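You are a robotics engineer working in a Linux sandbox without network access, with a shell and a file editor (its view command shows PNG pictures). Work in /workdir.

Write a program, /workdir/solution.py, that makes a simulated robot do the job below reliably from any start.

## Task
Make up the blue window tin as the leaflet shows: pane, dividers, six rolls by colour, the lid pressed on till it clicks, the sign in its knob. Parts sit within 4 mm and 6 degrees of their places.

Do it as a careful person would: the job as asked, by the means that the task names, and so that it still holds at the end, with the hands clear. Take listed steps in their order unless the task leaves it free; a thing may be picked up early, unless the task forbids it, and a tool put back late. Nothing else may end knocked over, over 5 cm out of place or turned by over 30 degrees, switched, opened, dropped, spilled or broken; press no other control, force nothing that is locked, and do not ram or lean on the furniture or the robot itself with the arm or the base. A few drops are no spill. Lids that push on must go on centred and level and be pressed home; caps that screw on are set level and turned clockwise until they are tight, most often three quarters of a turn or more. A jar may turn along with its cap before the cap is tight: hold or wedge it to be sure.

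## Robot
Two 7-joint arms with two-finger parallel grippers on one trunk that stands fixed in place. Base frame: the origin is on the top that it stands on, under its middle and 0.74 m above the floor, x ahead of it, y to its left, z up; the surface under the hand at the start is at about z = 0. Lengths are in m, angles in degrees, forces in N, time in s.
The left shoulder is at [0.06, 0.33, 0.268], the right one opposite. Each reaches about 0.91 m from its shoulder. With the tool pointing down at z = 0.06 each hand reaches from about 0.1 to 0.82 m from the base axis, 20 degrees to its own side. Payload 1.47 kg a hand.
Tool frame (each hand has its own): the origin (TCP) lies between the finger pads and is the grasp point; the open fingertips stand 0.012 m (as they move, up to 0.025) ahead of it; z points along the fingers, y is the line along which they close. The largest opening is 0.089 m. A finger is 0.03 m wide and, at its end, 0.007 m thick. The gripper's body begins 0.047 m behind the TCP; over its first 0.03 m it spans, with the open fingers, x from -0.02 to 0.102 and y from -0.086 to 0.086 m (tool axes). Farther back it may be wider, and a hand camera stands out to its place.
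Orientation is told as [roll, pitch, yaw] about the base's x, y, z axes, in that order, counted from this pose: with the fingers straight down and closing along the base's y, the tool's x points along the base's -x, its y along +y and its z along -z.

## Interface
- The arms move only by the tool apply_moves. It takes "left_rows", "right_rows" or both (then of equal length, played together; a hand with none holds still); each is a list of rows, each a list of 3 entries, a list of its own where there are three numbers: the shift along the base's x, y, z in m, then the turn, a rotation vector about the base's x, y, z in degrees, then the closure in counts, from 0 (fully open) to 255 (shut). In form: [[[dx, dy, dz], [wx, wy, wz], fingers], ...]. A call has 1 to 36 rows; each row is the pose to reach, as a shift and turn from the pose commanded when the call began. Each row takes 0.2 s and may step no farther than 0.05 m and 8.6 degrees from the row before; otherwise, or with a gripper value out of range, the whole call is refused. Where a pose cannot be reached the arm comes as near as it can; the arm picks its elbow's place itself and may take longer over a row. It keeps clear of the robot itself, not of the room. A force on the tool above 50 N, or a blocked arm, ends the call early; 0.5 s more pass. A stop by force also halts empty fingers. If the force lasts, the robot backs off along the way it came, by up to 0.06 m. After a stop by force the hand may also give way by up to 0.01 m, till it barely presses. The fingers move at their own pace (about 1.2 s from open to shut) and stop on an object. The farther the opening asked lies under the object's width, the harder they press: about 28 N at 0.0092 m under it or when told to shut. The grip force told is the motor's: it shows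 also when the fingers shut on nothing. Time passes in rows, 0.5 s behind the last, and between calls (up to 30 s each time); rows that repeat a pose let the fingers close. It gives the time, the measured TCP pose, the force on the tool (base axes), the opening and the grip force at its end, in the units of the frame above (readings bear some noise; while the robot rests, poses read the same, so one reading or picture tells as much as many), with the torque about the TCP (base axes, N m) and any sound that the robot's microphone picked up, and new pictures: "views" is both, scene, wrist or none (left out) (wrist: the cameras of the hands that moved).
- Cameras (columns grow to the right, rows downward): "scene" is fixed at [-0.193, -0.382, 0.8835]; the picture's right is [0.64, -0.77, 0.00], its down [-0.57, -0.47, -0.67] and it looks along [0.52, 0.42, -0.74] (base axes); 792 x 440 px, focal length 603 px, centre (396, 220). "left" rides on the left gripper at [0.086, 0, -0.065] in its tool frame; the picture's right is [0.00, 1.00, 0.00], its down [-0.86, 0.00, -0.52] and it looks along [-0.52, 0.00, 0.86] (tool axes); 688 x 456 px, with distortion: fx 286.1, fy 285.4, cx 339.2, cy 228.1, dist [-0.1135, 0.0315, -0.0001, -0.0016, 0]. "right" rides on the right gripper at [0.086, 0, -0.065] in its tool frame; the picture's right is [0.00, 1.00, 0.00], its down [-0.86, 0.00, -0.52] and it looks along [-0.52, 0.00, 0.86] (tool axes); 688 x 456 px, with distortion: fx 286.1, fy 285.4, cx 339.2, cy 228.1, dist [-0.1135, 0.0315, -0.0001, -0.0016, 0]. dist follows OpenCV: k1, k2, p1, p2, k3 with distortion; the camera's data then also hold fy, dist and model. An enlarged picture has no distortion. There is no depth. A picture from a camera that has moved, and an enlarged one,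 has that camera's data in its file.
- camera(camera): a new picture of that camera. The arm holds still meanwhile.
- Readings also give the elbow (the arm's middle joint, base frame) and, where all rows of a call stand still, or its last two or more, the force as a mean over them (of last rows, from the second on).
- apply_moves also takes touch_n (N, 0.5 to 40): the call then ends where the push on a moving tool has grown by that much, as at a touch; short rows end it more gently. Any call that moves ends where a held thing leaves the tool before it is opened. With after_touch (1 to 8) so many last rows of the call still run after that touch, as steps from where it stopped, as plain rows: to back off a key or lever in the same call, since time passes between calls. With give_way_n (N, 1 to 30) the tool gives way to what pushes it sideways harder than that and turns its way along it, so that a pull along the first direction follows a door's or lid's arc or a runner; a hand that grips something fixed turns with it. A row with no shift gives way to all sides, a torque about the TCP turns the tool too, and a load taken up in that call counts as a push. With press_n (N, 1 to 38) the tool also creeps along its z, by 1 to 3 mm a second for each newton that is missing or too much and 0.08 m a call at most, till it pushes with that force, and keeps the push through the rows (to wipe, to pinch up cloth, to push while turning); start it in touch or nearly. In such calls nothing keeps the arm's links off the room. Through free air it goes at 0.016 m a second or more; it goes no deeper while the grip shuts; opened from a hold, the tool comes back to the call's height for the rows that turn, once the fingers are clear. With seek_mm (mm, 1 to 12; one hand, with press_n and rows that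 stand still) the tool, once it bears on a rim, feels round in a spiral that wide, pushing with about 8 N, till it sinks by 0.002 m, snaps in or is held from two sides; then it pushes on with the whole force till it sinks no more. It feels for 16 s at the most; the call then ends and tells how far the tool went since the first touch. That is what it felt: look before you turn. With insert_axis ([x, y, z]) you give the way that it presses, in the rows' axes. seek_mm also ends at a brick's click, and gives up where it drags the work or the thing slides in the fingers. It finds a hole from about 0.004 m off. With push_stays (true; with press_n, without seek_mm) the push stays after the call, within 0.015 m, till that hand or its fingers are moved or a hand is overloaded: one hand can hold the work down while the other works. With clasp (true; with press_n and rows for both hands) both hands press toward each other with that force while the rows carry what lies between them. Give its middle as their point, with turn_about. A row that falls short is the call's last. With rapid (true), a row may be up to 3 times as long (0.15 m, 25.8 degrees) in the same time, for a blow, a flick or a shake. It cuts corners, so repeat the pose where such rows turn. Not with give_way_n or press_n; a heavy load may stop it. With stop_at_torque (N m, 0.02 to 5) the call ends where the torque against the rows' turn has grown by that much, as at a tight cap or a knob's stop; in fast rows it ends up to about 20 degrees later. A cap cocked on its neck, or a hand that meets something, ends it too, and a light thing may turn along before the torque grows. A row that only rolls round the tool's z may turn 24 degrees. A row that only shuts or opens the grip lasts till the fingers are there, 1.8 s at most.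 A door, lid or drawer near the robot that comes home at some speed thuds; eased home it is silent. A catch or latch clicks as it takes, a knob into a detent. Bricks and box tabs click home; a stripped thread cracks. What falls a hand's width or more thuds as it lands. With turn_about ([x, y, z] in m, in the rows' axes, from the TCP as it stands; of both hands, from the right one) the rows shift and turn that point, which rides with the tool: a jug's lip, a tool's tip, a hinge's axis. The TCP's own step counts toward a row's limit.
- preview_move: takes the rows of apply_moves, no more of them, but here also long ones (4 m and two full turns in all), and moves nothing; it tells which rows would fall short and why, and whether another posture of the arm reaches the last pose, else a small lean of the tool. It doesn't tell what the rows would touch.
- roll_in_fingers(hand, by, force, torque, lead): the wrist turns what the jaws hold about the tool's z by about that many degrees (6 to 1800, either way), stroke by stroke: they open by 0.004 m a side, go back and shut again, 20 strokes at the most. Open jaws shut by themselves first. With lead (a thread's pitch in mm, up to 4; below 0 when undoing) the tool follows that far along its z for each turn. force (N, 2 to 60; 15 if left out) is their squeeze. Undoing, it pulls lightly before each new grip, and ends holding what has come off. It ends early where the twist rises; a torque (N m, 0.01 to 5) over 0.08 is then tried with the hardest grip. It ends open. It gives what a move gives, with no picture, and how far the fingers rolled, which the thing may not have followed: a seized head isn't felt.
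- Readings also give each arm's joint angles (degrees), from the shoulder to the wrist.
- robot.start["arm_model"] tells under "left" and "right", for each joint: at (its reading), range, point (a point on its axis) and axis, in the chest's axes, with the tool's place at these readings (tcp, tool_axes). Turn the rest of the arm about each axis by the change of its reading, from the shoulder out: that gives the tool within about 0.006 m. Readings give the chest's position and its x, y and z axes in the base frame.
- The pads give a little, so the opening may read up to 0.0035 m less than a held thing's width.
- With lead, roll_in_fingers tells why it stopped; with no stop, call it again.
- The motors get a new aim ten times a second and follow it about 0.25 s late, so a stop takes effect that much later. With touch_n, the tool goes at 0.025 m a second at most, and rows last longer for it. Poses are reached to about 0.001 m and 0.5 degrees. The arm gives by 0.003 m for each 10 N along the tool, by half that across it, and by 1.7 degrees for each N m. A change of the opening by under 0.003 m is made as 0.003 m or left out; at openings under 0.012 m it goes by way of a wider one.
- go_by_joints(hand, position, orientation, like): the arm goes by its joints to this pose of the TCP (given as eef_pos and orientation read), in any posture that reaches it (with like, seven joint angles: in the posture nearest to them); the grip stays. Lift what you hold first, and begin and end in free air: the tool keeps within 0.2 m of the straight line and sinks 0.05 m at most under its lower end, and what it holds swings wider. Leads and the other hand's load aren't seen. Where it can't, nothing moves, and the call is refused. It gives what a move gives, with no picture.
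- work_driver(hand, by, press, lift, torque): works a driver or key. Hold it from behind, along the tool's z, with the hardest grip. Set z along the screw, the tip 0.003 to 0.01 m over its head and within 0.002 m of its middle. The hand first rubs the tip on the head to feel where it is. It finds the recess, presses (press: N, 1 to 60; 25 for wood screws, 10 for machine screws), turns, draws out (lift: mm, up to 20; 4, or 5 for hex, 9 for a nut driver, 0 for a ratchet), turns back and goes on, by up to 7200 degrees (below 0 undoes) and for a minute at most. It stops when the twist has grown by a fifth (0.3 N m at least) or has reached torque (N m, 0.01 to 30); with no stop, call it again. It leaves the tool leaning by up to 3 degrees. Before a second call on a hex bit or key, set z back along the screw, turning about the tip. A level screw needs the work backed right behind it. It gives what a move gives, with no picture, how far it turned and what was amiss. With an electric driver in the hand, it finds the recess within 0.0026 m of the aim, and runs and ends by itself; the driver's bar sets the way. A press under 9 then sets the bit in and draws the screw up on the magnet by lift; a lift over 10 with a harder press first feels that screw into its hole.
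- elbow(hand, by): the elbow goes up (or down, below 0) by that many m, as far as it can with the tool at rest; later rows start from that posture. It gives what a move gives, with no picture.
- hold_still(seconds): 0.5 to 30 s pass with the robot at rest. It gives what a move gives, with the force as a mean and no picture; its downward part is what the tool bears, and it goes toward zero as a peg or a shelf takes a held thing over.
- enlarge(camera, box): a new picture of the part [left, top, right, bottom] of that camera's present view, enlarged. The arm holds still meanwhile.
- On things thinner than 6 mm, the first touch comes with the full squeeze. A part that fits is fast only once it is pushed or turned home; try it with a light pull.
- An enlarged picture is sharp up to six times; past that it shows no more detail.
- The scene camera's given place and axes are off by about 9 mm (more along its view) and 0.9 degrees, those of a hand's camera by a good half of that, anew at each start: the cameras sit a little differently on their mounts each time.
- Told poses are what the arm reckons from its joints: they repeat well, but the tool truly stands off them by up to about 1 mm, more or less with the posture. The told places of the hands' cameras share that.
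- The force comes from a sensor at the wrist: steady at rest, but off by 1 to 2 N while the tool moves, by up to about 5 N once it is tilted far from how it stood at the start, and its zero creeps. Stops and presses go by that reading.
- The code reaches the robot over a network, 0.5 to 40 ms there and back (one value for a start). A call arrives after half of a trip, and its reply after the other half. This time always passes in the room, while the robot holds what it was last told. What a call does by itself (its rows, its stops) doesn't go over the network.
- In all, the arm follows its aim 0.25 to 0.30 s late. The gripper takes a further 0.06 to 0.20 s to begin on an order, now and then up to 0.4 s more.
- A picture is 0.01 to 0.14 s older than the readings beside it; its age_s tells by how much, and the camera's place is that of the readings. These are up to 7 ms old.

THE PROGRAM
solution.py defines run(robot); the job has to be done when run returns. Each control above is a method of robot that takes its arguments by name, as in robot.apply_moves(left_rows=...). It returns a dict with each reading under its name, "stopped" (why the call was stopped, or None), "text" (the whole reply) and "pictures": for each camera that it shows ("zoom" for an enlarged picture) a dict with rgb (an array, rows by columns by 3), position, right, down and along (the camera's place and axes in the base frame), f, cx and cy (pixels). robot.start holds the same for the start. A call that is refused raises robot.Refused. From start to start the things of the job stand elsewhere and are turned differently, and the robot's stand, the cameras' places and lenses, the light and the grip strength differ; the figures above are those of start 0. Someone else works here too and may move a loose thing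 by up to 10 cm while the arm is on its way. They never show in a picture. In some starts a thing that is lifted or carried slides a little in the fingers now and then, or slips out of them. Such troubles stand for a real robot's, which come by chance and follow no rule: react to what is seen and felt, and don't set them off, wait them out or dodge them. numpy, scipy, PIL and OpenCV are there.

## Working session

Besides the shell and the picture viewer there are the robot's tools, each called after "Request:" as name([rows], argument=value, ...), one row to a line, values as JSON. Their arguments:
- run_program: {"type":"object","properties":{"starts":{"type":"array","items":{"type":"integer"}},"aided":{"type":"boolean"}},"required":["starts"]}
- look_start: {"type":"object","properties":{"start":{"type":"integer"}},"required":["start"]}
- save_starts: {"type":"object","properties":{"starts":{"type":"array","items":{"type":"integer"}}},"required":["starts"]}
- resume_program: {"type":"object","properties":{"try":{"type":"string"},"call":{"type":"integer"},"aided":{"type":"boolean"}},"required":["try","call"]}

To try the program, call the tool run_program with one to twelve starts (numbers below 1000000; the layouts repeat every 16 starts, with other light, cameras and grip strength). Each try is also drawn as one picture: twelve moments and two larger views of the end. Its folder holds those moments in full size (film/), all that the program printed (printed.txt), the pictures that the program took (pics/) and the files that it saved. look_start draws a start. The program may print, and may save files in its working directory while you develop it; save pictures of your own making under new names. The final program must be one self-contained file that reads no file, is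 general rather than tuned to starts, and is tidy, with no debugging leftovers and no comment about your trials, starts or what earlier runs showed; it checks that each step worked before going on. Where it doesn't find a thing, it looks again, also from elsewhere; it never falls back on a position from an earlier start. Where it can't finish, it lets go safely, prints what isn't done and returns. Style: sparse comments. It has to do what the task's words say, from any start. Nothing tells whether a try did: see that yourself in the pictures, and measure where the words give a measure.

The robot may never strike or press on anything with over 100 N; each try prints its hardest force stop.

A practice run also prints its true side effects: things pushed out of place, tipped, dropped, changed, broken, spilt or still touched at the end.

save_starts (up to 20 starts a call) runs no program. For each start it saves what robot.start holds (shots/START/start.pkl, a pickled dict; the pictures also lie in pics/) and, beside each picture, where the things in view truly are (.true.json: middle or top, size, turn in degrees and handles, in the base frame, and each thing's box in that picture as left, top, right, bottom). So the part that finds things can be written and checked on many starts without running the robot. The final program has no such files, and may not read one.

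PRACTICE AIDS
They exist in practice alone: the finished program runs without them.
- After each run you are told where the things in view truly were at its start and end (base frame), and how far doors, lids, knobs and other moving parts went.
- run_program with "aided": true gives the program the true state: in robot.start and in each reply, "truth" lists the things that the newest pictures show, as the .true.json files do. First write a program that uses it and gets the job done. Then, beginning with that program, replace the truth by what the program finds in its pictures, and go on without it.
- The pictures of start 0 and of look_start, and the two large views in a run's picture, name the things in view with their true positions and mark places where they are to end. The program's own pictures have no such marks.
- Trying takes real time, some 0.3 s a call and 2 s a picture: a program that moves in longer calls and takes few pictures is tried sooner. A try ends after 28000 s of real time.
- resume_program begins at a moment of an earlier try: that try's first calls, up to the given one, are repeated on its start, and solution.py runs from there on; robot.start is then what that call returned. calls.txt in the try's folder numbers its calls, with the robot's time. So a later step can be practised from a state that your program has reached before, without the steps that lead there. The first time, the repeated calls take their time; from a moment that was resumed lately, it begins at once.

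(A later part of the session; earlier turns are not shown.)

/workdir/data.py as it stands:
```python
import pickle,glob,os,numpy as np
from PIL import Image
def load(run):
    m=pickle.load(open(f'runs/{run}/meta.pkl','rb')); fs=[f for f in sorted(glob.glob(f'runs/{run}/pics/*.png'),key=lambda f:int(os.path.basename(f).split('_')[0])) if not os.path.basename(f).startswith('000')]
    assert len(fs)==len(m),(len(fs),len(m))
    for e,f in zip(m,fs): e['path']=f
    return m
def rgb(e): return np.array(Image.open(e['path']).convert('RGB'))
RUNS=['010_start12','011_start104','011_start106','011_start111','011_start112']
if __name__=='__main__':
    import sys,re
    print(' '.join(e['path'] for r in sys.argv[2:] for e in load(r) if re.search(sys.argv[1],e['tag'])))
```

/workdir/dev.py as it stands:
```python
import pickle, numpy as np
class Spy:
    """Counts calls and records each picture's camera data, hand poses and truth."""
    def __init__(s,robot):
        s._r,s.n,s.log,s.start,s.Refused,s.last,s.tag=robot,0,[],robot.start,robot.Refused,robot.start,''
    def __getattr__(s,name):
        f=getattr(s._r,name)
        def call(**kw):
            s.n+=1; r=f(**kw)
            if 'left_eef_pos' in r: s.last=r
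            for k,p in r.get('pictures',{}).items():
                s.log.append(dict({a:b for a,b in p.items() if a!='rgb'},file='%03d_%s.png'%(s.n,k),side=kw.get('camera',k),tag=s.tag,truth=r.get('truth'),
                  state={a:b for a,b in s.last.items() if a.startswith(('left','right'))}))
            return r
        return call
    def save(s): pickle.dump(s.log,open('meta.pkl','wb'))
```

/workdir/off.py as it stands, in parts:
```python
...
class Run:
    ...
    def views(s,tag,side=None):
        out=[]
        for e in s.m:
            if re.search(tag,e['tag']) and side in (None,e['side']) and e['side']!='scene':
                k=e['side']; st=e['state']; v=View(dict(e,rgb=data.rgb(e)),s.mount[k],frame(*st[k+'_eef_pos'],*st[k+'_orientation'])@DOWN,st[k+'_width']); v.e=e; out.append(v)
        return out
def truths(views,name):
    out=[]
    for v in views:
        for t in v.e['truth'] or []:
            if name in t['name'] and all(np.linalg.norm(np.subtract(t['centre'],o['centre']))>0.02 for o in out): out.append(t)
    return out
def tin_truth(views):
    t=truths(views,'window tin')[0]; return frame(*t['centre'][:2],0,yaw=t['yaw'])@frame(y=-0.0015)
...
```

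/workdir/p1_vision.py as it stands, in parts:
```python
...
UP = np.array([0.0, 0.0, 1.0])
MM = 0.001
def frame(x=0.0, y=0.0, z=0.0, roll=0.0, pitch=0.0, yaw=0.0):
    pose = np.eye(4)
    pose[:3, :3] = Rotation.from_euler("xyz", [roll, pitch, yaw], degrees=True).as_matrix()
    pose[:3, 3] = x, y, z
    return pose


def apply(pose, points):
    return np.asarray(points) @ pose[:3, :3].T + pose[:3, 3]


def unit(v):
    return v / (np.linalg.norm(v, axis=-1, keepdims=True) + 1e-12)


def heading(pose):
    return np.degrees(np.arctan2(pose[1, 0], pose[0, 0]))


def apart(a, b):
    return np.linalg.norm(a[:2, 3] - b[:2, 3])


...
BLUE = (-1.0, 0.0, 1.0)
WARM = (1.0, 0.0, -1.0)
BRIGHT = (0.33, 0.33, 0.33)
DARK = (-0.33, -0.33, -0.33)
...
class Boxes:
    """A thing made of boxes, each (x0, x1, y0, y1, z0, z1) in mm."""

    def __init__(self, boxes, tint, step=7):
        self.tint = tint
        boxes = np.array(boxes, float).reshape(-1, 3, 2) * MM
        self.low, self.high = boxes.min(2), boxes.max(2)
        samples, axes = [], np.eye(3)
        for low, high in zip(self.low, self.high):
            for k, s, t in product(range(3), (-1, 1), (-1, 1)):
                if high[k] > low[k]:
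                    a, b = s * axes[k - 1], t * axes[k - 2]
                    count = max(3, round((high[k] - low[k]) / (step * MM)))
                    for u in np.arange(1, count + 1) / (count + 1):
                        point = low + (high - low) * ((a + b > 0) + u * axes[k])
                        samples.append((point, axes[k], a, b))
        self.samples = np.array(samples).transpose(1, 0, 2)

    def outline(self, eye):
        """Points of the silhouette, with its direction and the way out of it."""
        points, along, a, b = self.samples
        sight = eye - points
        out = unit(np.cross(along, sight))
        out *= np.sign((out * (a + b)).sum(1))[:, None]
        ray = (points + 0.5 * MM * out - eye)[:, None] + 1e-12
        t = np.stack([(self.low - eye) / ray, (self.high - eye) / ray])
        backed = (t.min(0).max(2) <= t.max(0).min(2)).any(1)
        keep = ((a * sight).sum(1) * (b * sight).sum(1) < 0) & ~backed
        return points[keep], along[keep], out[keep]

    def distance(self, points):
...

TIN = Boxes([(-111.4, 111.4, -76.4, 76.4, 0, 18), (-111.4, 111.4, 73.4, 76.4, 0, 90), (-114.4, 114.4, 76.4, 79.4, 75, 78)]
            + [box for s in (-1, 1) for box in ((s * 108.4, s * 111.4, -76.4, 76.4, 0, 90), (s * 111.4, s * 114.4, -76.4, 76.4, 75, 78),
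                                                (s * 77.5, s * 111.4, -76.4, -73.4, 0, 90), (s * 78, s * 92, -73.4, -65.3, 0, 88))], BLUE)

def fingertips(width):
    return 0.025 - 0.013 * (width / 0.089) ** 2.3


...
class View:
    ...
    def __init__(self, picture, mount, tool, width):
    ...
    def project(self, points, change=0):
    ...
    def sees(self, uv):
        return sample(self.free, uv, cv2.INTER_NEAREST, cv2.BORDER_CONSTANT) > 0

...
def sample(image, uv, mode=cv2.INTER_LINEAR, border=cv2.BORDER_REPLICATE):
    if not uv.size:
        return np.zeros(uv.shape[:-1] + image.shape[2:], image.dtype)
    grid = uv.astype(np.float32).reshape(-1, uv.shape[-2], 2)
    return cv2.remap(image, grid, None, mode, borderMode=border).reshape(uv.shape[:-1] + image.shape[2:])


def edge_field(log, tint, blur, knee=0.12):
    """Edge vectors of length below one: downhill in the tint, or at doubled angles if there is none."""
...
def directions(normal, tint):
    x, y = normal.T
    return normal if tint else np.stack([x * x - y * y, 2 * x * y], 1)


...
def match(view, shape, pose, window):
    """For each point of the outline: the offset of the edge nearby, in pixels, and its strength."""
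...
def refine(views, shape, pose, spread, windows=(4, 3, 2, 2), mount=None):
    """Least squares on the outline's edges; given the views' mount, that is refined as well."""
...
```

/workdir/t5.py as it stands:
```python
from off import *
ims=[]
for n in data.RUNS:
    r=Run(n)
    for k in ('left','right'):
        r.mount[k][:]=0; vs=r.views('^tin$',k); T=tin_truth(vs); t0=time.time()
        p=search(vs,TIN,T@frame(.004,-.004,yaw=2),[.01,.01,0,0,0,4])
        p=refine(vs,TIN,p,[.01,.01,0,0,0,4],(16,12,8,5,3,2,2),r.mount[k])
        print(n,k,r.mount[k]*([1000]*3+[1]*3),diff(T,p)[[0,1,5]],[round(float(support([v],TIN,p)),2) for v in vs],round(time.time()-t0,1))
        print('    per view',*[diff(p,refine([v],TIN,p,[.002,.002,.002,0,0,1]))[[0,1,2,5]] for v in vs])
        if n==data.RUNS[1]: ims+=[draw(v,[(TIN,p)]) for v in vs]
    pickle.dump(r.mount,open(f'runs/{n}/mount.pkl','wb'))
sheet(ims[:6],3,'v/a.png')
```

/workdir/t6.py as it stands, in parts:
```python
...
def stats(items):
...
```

```bash
cd /workdir && python3 - <<'E'
s=open('p1_vision.py').read()
s=s.replace('''    def __init__(self, boxes, tint, step=7):
        self.tint = tint
''','''    def __init__(self, boxes, tint, step=7, bevel=0.0):
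        self.tint, self.bevel = tint, bevel * MM
''')
s=s.replace('''        return points[keep], along[keep], out[keep]
''','''        points = points - self.bevel * np.minimum((out * a).sum(1), (out * b).sum(1))[:, None] * out
        return points[keep], along[keep], out[keep]
''')
open('p1_vision.py','w').write(s)
E
cp p1_vision.py main.py; cat > t7.py <<'E'
from off import *
from t6 import stats
def mk(a=111.5,b=76.5,o=3,z0=75,z1=78,sill=18,win=77.5,bev=0.7,sx=78,sy=-66.5,H=90):
    return Boxes([(-a,a,-b,b,0,sill),(-a,a,b-3,b,0,H),(-a-o,a+o,b,b+o,z0,z1)]+[x for s in (-1,1) for x in ((s*(a-3),s*a,-b,b,0,H),(s*a,s*(a+o),-b,b,z0,z1),(s*win,s*a,-b,3-b,0,H),(s*sx,s*92,3-b,sy,0,86))],BLUE,bevel=bev)
S=[]
for n in data.RUNS:
    r=Run(n)
    for k in ('left','right'): vs=r.views('^tin$',k); S.append([vs,refine(vs,TIN,tin_truth(vs),[.01,.01,0,0,0,4]),r.mount[k]])
def cost(T):
    c=[]
    for s in S:
        m=s[2].copy(); p=refine(s[0],T,s[1],[.01,.01,0,0,0,4],(3,2),s[2])
        for v in s[0]: _,_,o,w=match(v,T,p,3); c.append(np.minimum(o[w>.3]**2,2))
    return np.concatenate(c).mean()**.5
P=dict(a=111.5,b=76.5,o=3,z0=75,z1=78,sill=18,win=77.5,bev=0.7,sx=78,sy=-66.5,H=90); st=dict(a=.2,b=.2,o=.3,z0=1,z1=1,sill=1,win=.3,bev=.3,sx=.5,sy=.7,H=1)
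best=cost(mk(**P)); print(best)
for it in range(2):
  for k in P:
    c=[cost(mk(**dict(P,**{k:P[k]+d*st[k]}))) for d in (-1,0,1)]
    den=c[0]-2*c[1]+c[2]; d=np.clip(0.5*(c[0]-c[2])/den,-1.5,1.5) if den>0 else np.sign(c[0]-c[2]); P[k]=round(float(P[k]+d*st[k]),2)
  print(P,cost(mk(**P)))
T=mk(**P); stats([(v,T,refine(s[0],T,s[1],[.01,.01,0,0,0,4])) for s in S for v in s[0]])
E
time python3 t7.py
```

```text
0.6561553644211324
{'a': 111.66, 'b': 76.38, 'o': 3.45, 'z0': 74.58, 'z1': 77.78, 'sill': 19.0, 'win': 77.56, 'bev': 1.11, 'sx': 78.05, 'sy': -65.89, 'H': 90.3} 0.6131313906646042
{'a': 111.5, 'b': 76.35, 'o': 3.41, 'z0': 74.34, 'z1': 78.03, 'sill': 20.12, 'win': 77.25, 'bev': 1.34, 'sx': 78.09, 'sy': -65.5, 'H': 90.68} 0.5951016911943577
('*', -75.7, 19.6) 110 med -0.95 mad 0.37 out [ 0.   -0.79  0.61] shift [0.   6.19 6.98]
('*', -75.7, 19.7) 88 med -0.05 mad 0.23 out [ 0.   -0.83  0.56] shift [0.   1.63 1.58]
('*', -75.7, 90.0) 70 med 0.38 mad 0.48 out [ 0.   -0.7   0.71] shift [ 0.   -0.56  0.06]
('*', -75.7, 90.1) 64 med 0.06 mad 0.20 out [ 0.   -0.75  0.66] shift [0.   1.62 1.92]
('*', -75.7, 90.2) 32 med 0.23 mad 0.23 out [ 0.   -0.8   0.61] shift [ 0.   -1.49 -1.68]
('*', -75.8, 19.8) 68 med 0.17 mad 0.20 out [ 0.   -0.87  0.49] shift [ 0.   -1.84 -4.02]
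('*', -75.8, 90.4) 80 med 0.03 mad 0.15 out [ 0.   -0.88  0.47] shift [ 0.   -0.25 -0.32]
('*', -75.9, 19.9) 112 med 0.01 mad 0.11 out [ 0.   -0.92  0.38] shift [0.   0.55 1.38]
('*', -75.9, 90.5) 32 med 0.02 mad 0.07 out [ 0.   -0.93  0.37] shift [0.   0.67 1.85]
('*', -76.0, 0.1) 233 med -0.15 mad 0.23 out [ 0.   -0.97 -0.26] shift [ 0.    1.63 -5.8 ]
('*', -76.0, 20.0) 44 med 0.02 mad 0.14 out [ 0.   -0.96  0.28] shift [ 0.   -1.17 -3.67]
('*', -76.0, 90.6) 77 med -0.05 mad 0.19 out [ 0.   -0.96  0.27] shift [0.   0.34 1.05]
('*', -76.1, 0.0) 47 med -0.22 mad 0.18 out [ 0.   -0.98 -0.19] shift [0.   0.47 0.09]
('*', -76.1, 0.1) 133 med -0.05 mad 0.21 out [ 0.   -0.98 -0.2 ] shift [  0.     3.35 -14.53]
('*', -76.1, 20.1) 83 med 0.00 mad 0.10 out [ 0.   -0.98  0.21] shift [ 0.   -0.62 -2.84]
('*', -76.2, 0.0) 128 med -0.37 mad 1.07 out [ 0.   -0.99 -0.13] shift [ 0.    1.61 -7.6 ]
('*', -76.2, 20.1) 41 med 0.00 mad 0.07 out [ 0.   -1.    0.09] shift [0.   0.13 1.66]
('*', -76.2, 90.7) 32 med -0.20 mad 0.23 out [ 0.   -0.99  0.12] shift [ 0.   -0.59 -5.36]
('*', -76.3, 0.0) 48 med -0.72 mad 0.24 out [ 0.   -1.   -0.07] shift [0.   0.69 0.05]
('*', -76.3, 20.1) 26 med 0.28 mad 0.05 out [ 0.   -1.    0.01] shift [ 0.  -0.2  0. ]
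('*', 75.7, 90.0) 228 med -0.00 mad 0.40 out [0.   0.72 0.7 ] shift [ 0.   -2.02  2.12]
('*', 75.7, 90.1) 112 med 0.02 mad 0.14 out [0.   0.74 0.67] shift [ 0.   -2.18  2.31]
('*', 75.7, 90.2) 111 med -0.11 mad 0.23 out [0.   0.79 0.61] shift [ 0.    0.49 -0.72]
('*', 75.7, 90.3) 38 med -0.35 mad 0.05 out [0.   0.84 0.54] shift [ 0.   -0.27 -0.17]
('*', 75.8, 90.0) 37 med 0.04 mad 0.08 out [0.   0.65 0.76] shift [0.   0.01 0.01]
('*', 75.8, 90.4) 112 med 0.08 mad 0.12 out [0.   0.88 0.47] shift [ 0.    1.08 -1.92]
('*', 75.9, 90.5) 114 med 0.03 mad 0.09 out [0.   0.94 0.35] shift [ 0.    0.35 -0.75]
('*', 76.0, 0.1) 280 med -0.07 mad 0.11 out [ 0.    0.97 -0.25] shift [0.   0.98 4.03]
('*', 76.0, 90.6) 111 med -0.14 mad 0.13 out [0.   0.96 0.28] shift [ 0.    0.67 -2.72]
('*', 76.1, 0.0) 140 med 0.14 mad 0.09 out [ 0.    0.98 -0.18] shift [ 0.    0.05 -0.47]
('*', 76.1, 0.1) 70 med 0.26 mad 0.11 out [ 0.    0.98 -0.2 ] shift [ 0.    0.25 -0.05]
('*', 76.2, 0.0) 198 med 0.25 mad 0.21 out [ 0.    0.99 -0.11] shift [  0.    -1.14 -14.18]
('*', 76.3, 0.0) 140 med -0.32 mad 1.09 out [ 0.    1.   -0.05] shift [ 0.    1.73 34.15]
('*', 79.4, 77.9) 34 med -0.22 mad 0.11 out [0.   0.97 0.25] shift [ 0.   -0.5   0.99]
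('*', 79.6, 78.0) 99 med -0.19 mad 0.25 out [0.   0.99 0.12] shift [ 0.   -1.02  6.68]
('*', 79.7, 74.3) 40 med 0.36 mad 0.43 out [ 0.    1.   -0.05] shift [0.   0.48 2.93]
('*', 79.7, 78.0) 66 med -0.03 mad 0.16 out [0.   1.   0.05] shift [ 0.   -0.33  3.89]
(110.8, '*', 90.0) 112 med -0.05 mad 0.22 out [0.71 0.   0.71] shift [-1.47  0.    1.38]
(110.8, '*', 90.1) 140 med 0.01 mad 0.25 out [0.76 0.   0.66] shift [ 6.6   0.   -7.61]
(110.8, '*', 90.2) 28 med 0.16 mad 0.06 out [0.78 0.   0.62] shift [0.08 0.   0.06]
(110.8, -75.7, '*') 75 med -0.04 mad 0.26 out [ 0.73 -0.68  0.  ] shift [-3.98 -4.1   0.  ]
(110.8, 75.7, '*') 44 med 0.13 mad 0.05 out [0.72 0.7  0.  ] shift [-0.89  1.1   0.  ]
(110.9, '*', 90.0) 410 med -0.06 mad 0.21 out [0.67 0.   0.74] shift [ 0.69  0.   -0.7 ]
(110.9, '*', 90.2) 110 med 0.11 mad 0.23 out [0.82 0.   0.57] shift [-0.66  0.    1.06]
(110.9, '*', 90.3) 84 med 0.03 mad 0.08 out [0.85 0.   0.52] shift [-0.54  0.    1.01]
(110.9, '*', 90.4) 84 med 0.02 mad 0.09 out [0.88 0.   0.47] shift [-0.75  0.    1.48]
(110.9, -75.7, '*') 96 med -0.01 mad 0.06 out [ 0.67 -0.74  0.  ] shift [-0.58 -0.57  0.  ]
(110.9, -75.9, '*') 50 med 0.20 mad 0.10 out [ 0.82 -0.57  0.  ] shift [ 0.1  -0.12  0.  ]
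(110.9, -76.0, '*') 48 med -0.14 mad 0.26 out [ 0.86 -0.51  0.  ] shift [2.66 4.66 0.  ]
(110.9, 75.7, '*') 44 med -0.14 mad 0.06 out [0.67 0.74 0.  ] shift [-0.64  0.39  0.  ]
(110.9, 75.9, '*') 44 med -0.18 mad 0.12 out [0.83 0.56 0.  ] shift [-2.22  3.1   0.  ]
(111.0, '*', 90.0) 84 med 0.08 mad 0.22 out [0.62 0.   0.78] shift [-6.    0.    5.02]
(111.0, '*', 90.4) 79 med 0.02 mad 0.20 out [0.89 0.   0.45] shift [-0.04  0.    0.25]
(111.0, '*', 90.5) 135 med -0.23 mad 0.14 out [0.92 0.   0.39] shift [-0.37  0.    0.56]
(111.0, -76.2, '*') 73 med -0.13 mad 0.14 out [ 0.93 -0.38  0.  ] shift [0.77 2.54 0.  ]
(111.0, 75.7, '*') 48 med -0.08 mad 0.16 out [0.59 0.81 0.  ] shift [ 7.92 -5.67  0.  ]
(111.0, 76.1, '*') 40 med -0.08 mad 0.09 out [0.91 0.41 0.  ] shift [-0.99  1.92  0.  ]
(111.1, '*', 90.5) 56 med 0.06 mad 0.07 out [0.94 0.   0.33] shift [ 0.17  0.   -0.22]
(111.1, -75.7, '*') 27 med -0.32 mad 0.03 out [ 0.54 -0.84  0.  ] shift [-0.16  0.25  0.  ]
(111.1, -75.8, '*') 54 med -0.17 mad 0.18 out [ 0.52 -0.85  0.  ] shift [2.09 1.52 0.  ]
(111.1, -76.2, '*') 65 med -0.07 mad 0.13 out [ 0.95 -0.33  0.  ] shift [-0.37 -0.82  0.  ]
(111.1, 75.7, '*') 46 med -0.10 mad 0.17 out [0.56 0.83 0.  ] shift [-2.84  1.75  0.  ]
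(111.1, 75.8, '*') 46 med 0.02 mad 0.10 out [0.52 0.86 0.  ] shift [-0.01  0.07  0.  ]
(111.2, '*', 0.1) 100 med 0.01 mad 0.12 out [ 0.98  0.   -0.2 ] shift [-0.71  0.   -3.03]
(111.2, '*', 90.6) 64 med 0.14 mad 0.07 out [0.97 0.   0.24] shift [ 0.75  0.   -2.4 ]
(111.2, -75.8, '*') 27 med -0.16 mad 0.03 out [ 0.45 -0.89  0.  ] shift [-0.08  0.16  0.  ]
(111.2, -76.3, '*') 55 med -0.59 mad 0.26 out [ 0.97 -0.25  0.  ] shift [-0.32  1.15  0.  ]
(111.2, 76.3, '*') 53 med -0.12 mad 0.27 out [0.97 0.24 0.  ] shift [ 0.71 -3.75  0.  ]
(111.3, '*', 0.0) 450 med 0.04 mad 0.14 out [ 0.99  0.   -0.14] shift [0.18 0.   0.81]
(111.3, -75.8, '*') 50 med 0.11 mad 0.20 out [ 0.42 -0.91  0.  ] shift [-0.05 -0.08  0.  ]
(111.3, 75.8, '*') 42 med 0.16 mad 0.24 out [0.43 0.9  0.  ] shift [ 0.56 -0.27  0.  ]
(111.3, 75.9, '*') 46 med -0.50 mad 0.15 out [0.38 0.92 0.  ] shift [-1.69  0.21  0.  ]
(111.4, '*', 0.0) 340 med 0.11 mad 0.22 out [ 1.    0.   -0.08] shift [-0.49  0.   -6.12]
(111.4, -75.9, '*') 54 med -0.25 mad 0.06 out [ 0.32 -0.95  0.  ] shift [-0.25  0.17  0.  ]
(111.4, -76.0, '*') 27 med -0.40 mad 0.11 out [ 0.3  -0.96  0.  ] shift [-0.1   0.33  0.  ]
(111.4, -76.1, '*') 27 med 0.02 mad 0.13 out [ 0.19 -0.98  0.  ] shift [ 0.01 -0.04  0.  ]
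(111.4, 76.0, '*') 42 med -0.08 mad 0.18 out [0.28 0.96 0.  ] shift [ 0.87 -0.45  0.  ]
(111.4, 76.3, '*') 26 med -0.04 mad 0.08 out [1.   0.08 0.  ] shift [ 0.02 -0.28  0.  ]
(111.5, -76.1, '*') 52 med -0.35 mad 0.30 out [ 0.17 -0.98  0.  ] shift [-4.05 -0.2   0.  ]
(111.5, -76.2, '*') 29 med -3.50 mad 0.18 out [ 0.1  -0.99  0.  ] shift [-0.17  1.66  0.  ]
(111.5, 76.2, '*') 69 med -0.11 mad 0.19 out [0.11 0.99 0.  ] shift [-5.84  0.43  0.  ]
(114.6, '*', 78.0) 71 med -0.07 mad 0.14 out [0.97 0.   0.23] shift [ 1.36  0.   -5.67]
(114.7, '*', 78.0) 97 med -0.05 mad 0.08 out [0.99 0.   0.17] shift [-0.76  0.    3.26]
(114.8, '*', 78.0) 45 med -0.13 mad 0.17 out [0.99 0.   0.1 ] shift [-0.42  0.    1.88]
(114.9, '*', 74.3) 49 med 0.16 mad 0.38 out [ 1.    0.   -0.03] shift [0.36 0.   4.48]
(114.9, '*', 78.0) 60 med -0.05 mad 0.16 out [1.   0.   0.02] shift [-0.18  0.    3.99]
(77.4, -76.0, '*') 33 med 0.04 mad 0.16 out [-0.28 -0.96  0.  ] shift [-2.01  0.54  0.  ]
(77.6, -75.8, '*') 33 med 0.20 mad 0.13 out [-0.5  -0.87  0.  ] shift [-1.5   0.59  0.  ]
(77.6, -76.3, '*') 40 med 0.04 mad 0.21 out [-0.97 -0.24  0.  ] shift [-0.92  3.31  0.  ]
(77.9, -75.7, '*') 30 med 0.33 mad 0.29 out [-0.71 -0.7   0.  ] shift [-1.41  1.04  0.  ]
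real	0m40.811s
user	0m40.624s
sys	0m0.346s
```

```bash
cd /workdir && python3 - <<'E'
s=open('p1_vision.py').read()
a=s.index('TIN = Boxes'); b=s.index('def fingertips')
s=s[:a]+'''class Roll:
    """A cracker roll about its middle, with the hole end toward +z."""
    radius, half = 0.025, 0.049

    def __init__(self, tint=None, hole=False):
        self.tint, self.hole = tint, hole

    def outline(self, eye):
        angle = np.arange(40) * np.pi / 20
        ring = np.stack([np.cos(angle), np.sin(angle), 0 * angle], 1)
        facing = ring @ eye > self.radius
        parts = []
        for side in (-1, 1):
            on_end = side * eye[2] > self.half
            rim = ring[facing | on_end]
            parts.append((0.0245 * rim + side * self.half * UP, np.cross(UP, rim), rim))
            band = ring[ring @ eye > 0.5 * np.linalg.norm(eye[:2]) + self.radius]
            if not self.tint:
                parts.append((self.radius * band + side * 0.011 * UP, np.cross(UP, band), band))
            if on_end and self.hole:
                parts.append((0.0085 * ring[::2] + side * self.half * UP, np.cross(UP, ring[::2]), ring[::2]))
            if np.linalg.norm(eye[:2]) > 2 * self.radius:
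                a = np.arctan2(eye[1], eye[0]) + side * np.arccos(self.radius / np.linalg.norm(eye[:2]))
                out = np.tile([np.cos(a), np.sin(a), 0], (14, 1))
                parts.append((0.0245 * out + np.linspace(-0.044, 0.044, 14)[:, None] * UP, 0 * out + UP, out))
        points, along, out = map(np.concatenate, zip(*parts))
        if self.tint:
            ray = points + MM * out - eye
            t = -(ray[:, :2] @ eye[:2]) / (ray[:, :2] ** 2).sum(1)
            probe = eye + np.r_[t[None], 1 + np.linspace(-0.1, 0.1, 21)[:, None] + 0 * t][..., None] * ray
        return points, along, out

    def distance(self, points):
        d = np.stack([np.hypot(points[:, 0], points[:, 1]) - self.radius, abs(points[:, 2]) - self.half], 1)
        return np.linalg.norm(np.maximum(d, 0), axis=1) + np.minimum(d.max(1), 0)


def face(length, width, z, tint, step=7):
    return Boxes([(-length / 2, length / 2, -width / 2, width / 2, z, z)], tint, step)


def mirrored(*boxes):
    return [(side * x0, side * x1, *rest) for x0, x1, *rest in boxes for side in (-1, 1)]


TIN = Boxes([(-111.5, 111.5, -76.5, 76.5, 0, 20), (-111.5, 111.5, 73.5, 76.5, 0, 90), (-114.7, 114.7, 76.5, 79.7, 74.5, 78)]
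            + mirrored((108.5, 111.5, -76.5, 76.5, 0, 90), (111.5, 114.7, -76.5, 76.5, 74.5, 78),
                       (77.3, 111.5, -76.5, -73.5, 0, 90), (78, 92, -73.5, -65.7, 0, 86)), BLUE, bevel=0.9)
LID = Boxes([(-115, 115, -80, 80, 0, 32)], BLUE, bevel=0.9)
KNOB = Boxes([(-22.5, 22.5, -12.2, 12.2, 32, 59)], WARM, step=3, bevel=0.7)


'''+s[b:]
s+='''

CELL = 0.003
GRID = np.stack(np.meshgrid(np.arange(0.03, 0.78, CELL), np.arange(-0.75, 0.75, CELL)), -1)


def sweep(views, shape, turns, count, blur=1.5, spacing=0.04):
    """Likely places of a level outline anywhere on the table, best first."""
    points, _, out = shape.outline(10 * UP + MM)
    plane = np.dstack([GRID, np.full(GRID.shape[:2], points[0, 2])])
    field, seen = 0, 0
    for view in views:
        uv = view.project(plane)
        free = cv2.erode(view.sees(uv).astype(np.float32), np.ones((5, 5)))[..., None]
        field += edge_field(sample(cv2.blur(view.log, (2, 2)), uv), shape.tint, blur) * free
        seen += free
    field /= np.maximum(seen, min(2, len(views)))
    reach = int(np.linalg.norm(points[:, :2], axis=1).max() / CELL) + 2
    scores = []
    for turn in turns:
        kernel = np.zeros((2 * reach + 1, 2 * reach + 1, 2), np.float32)
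        columns, rows = (np.round(apply(frame(yaw=turn), points)[:, :2] / CELL).astype(int) + reach).T
        np.add.at(kernel, (rows, columns), directions(unit(apply(frame(yaw=turn), out)[:, :2]), shape.tint) / len(points))
        scores.append(sum(cv2.filter2D(field[..., k], -1, kernel[..., k], borderType=cv2.BORDER_CONSTANT) for k in (0, 1)))
    best, score, found = np.argmax(scores, 0), np.max(scores, 0), []
    for _ in range(count):
        at = np.unravel_index(score.argmax(), score.shape)
        found.append((frame(*GRID[at], yaw=turns[best[at]]), score[at]))
        score[np.linalg.norm(GRID - GRID[at], axis=2) < spacing] = -1
    return found
'''
open('p1_vision.py','w').write(s)
E
cp p1_vision.py main.py; python3 t5.py | grep -v "per view"; cat > t8.py <<'E'
from off import *
def tp(t): return frame(*t['centre'][:2],0,yaw=t['yaw'])
def rep(tag,c,T,sym=180):
    print('  ',tag,' '.join('%s%.2f(%d,%d)'%('*' if apart(p,T)<.02 else '',s,apart(p,T)*1000,(heading(p)-heading(T)+sym/2)%sym-sym/2) for p,s in c))
for n in data.RUNS:
    r=Run(n); print(n); cal={k:v.copy() for k,v in r.mount.items()}
    vs=r.views('survey'); t0=time.time()
    for k in cal: r.mount[k][:]=0
    rep('tin',sweep(vs,face(223,153,90,BLUE),range(0,180,4),4,2),tin_truth(vs))
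    for k in cal: r.mount[k][:]=cal[k]
    rep('lid',sweep(vs,face(230,160,38,BLUE),range(0,180,4),4),tp(truths(vs,'lid')[0]))
    rep('knob',sweep(vs,face(45,24,60,WARM,3),range(0,180,15),4),tp(truths(vs,'lid')[0]))
    rep('board',sweep(vs,face(250,250,8,DARK),range(0,90,3),4),tp(truths(vs,'slotted')[0]),90)
    rails=Boxes([(-115,115,y-2.5,y+2.5,22,22) for y in range(-100,101,50)],DARK)
    rep('rails',sweep(vs,rails,range(0,180,2),4,0.8,.03),tp(truths(vs,'slotted')[0]))
    t=truths(vs,'leaflet')[0]; T=tp(t)@frame(y=-.0965)
    rep('leaf',sweep(vs,Boxes([(-210,210,0,25,0,0)],BRIGHT),range(0,360,3),4),T,360)
    print(time.time()-t0)
E
python3 t8.py
```

```text
010_start12 left [ 1.1  -0.41  2.84 -0.3  -0.09 -0.01] [-0.13  0.78  0.3 ] [0.9, 0.93, 0.9, 0.95] 0.5
010_start12 right [-3.67  3.42  0.74 -0.47 -0.34  0.1 ] [0.2  0.97 0.11] [0.95, 0.94, 0.85, 0.8] 0.4
011_start104 left [ 5.24 -0.47  7.52 -0.43  0.89  0.23] [-0.09 -0.35 -0.38] [0.98, 0.77, 0.87, 0.96] 0.3
011_start104 right [-3.92  2.27 -8.55 -0.03 -0.13  0.05] [ 0.16  0.18 -0.57] [0.97, 0.95, 0.95, 0.87] 0.4
011_start106 left [ 1.53  5.59  1.91  0.38  0.32 -0.09] [ 0.01 -1.06 -0.54] [0.96, 0.97, 0.94, 0.85] 0.4
011_start106 right [ 7.35 -7.73  8.97  0.3   0.57  0.22] [ 0.38 -0.44 -0.34] [0.87, 0.93, 0.94, 0.97] 0.4
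011_start111 left [ 0.65  3.47 -1.62  0.27 -0.19 -0.02] [ 0.71 -0.17  0.12] [0.96, 0.95, 0.86, 0.96] 0.4
011_start111 right [ 1.06 -0.51  3.93  0.02  0.36  0.21] [ 0.76 -0.23  0.6 ] [0.96, 1.0, 0.91, 0.83] 0.3
011_start112 left [ 4.15 -0.58 -3.06 -0.37 -0.5   0.07] [-0.14  0.65 -0.58] [0.94, 0.83, 0.92, 0.86] 0.4
011_start112 right [ 0.62 -7.2  -8.68 -0.43  0.19 -0.25] [ 0.15 -0.39  0.03] [0.71, 0.86, 0.77, 0.95] 0.4
010_start12
   tin *0.46(3,2) 0.29(46,-90) 0.26(45,-2) 0.24(40,-2)
   lid *0.62(4,0) 0.33(44,-4) 0.31(263,64) 0.30(35,0)
   knob *0.60(5,1) 0.50(560,-14) 0.36(447,15) 0.33(563,-14)
   board *0.59(5,-1) 0.33(62,-1) 0.33(356,-19) 0.31(122,-1)
   rails *0.34(11,0) 0.31(37,0) 0.29(40,0) 0.26(62,0)
   leaf 0.28(22,-180) 0.28(58,-180) 0.27(372,177) 0.26(56,0)
5.861162900924683
011_start104
   tin *0.35(6,0) 0.24(46,12) 0.24(243,76) 0.20(36,-84)
   lid *0.66(2,1) 0.39(39,1) 0.35(44,1) 0.30(107,5)
   knob *0.67(2,-1) 0.47(530,-1) 0.34(96,-1) 0.33(124,-1)
   board *0.57(3,-1) 0.31(307,11) 0.30(64,-1) 0.30(369,11)
   rails 0.24(88,-1) *0.23(11,1) 0.21(38,1) 0.21(91,-1)
   leaf 0.27(59,178) 0.27(87,-2) 0.26(21,-2) 0.26(151,-2)
5.698263883590698
011_start106
   tin *0.51(2,-1) 0.35(43,-1) 0.29(64,3) 0.29(334,-40)
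   lid *0.62(2,0) 0.33(43,0) 0.33(38,0) 0.27(333,36)
   knob *0.64(3,3) 0.48(610,3) 0.33(512,48) 0.31(612,3)
   board *0.53(2,-1) 0.30(75,2) 0.28(615,2) 0.28(39,-1)
   rails *0.26(13,0) 0.21(39,0) 0.20(37,0) 0.20(87,0)
   leaf 0.28(30,178) 0.27(24,-2) 0.26(92,-2) 0.25(70,-179)
6.0243024826049805
011_start111
   tin *0.51(2,2) 0.32(339,82) 0.29(47,-90) 0.26(48,-90)
   lid *0.66(2,-2) 0.38(40,-2) 0.37(44,2) 0.34(311,-82)
   knob *0.65(4,0) 0.38(577,0) 0.33(95,0) 0.32(441,30)
   board *0.57(6,1) 0.29(268,1) 0.29(326,1) 0.28(66,4)
   rails *0.22(14,0) 0.20(37,0) *0.18(17,0) 0.18(36,0)
   leaf 0.30(23,-180) 0.29(45,-180) 0.28(147,-180) 0.28(110,0)
5.8362650871276855
011_start112
   tin *0.50(2,0) 0.30(47,-88) 0.29(294,-64) 0.26(240,-60)
   lid *0.60(5,0) 0.37(37,0) 0.33(47,0) 0.27(302,64)
   knob *0.63(5,1) 0.43(577,1) 0.33(473,31) 0.27(592,-13)
   board *0.56(4,-1) 0.34(66,-1) 0.28(341,-25) 0.28(37,-1)
   rails *0.19(7,0) 0.17(51,0) 0.17(40,0) 0.16(87,0)
   leaf 0.23(740,90) 0.23(40,-180) 0.23(27,-180) 0.23(334,-174)
6.130353927612305
```

```bash
cd /workdir && ls && wc -l p1_vision.py proto3.py dev.py lib0.py off.py data.py
```

```text
cal1.npy
data.py
dev.py
fit1.npy
geo.py
lib0.py
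main.py
mont.py
off.py
p1_vision.py
pics
proto.py
proto2.py
proto3.py
runs
shots
solution.py
start0
t1.py
t2.py
t3.py
t4.py
t5.py
t6.py
t7.py
t8.py
v
  325 p1_vision.py
  184 proto3.py
   16 dev.py
   59 lib0.py
   32 off.py
   12 data.py
  628 total
```

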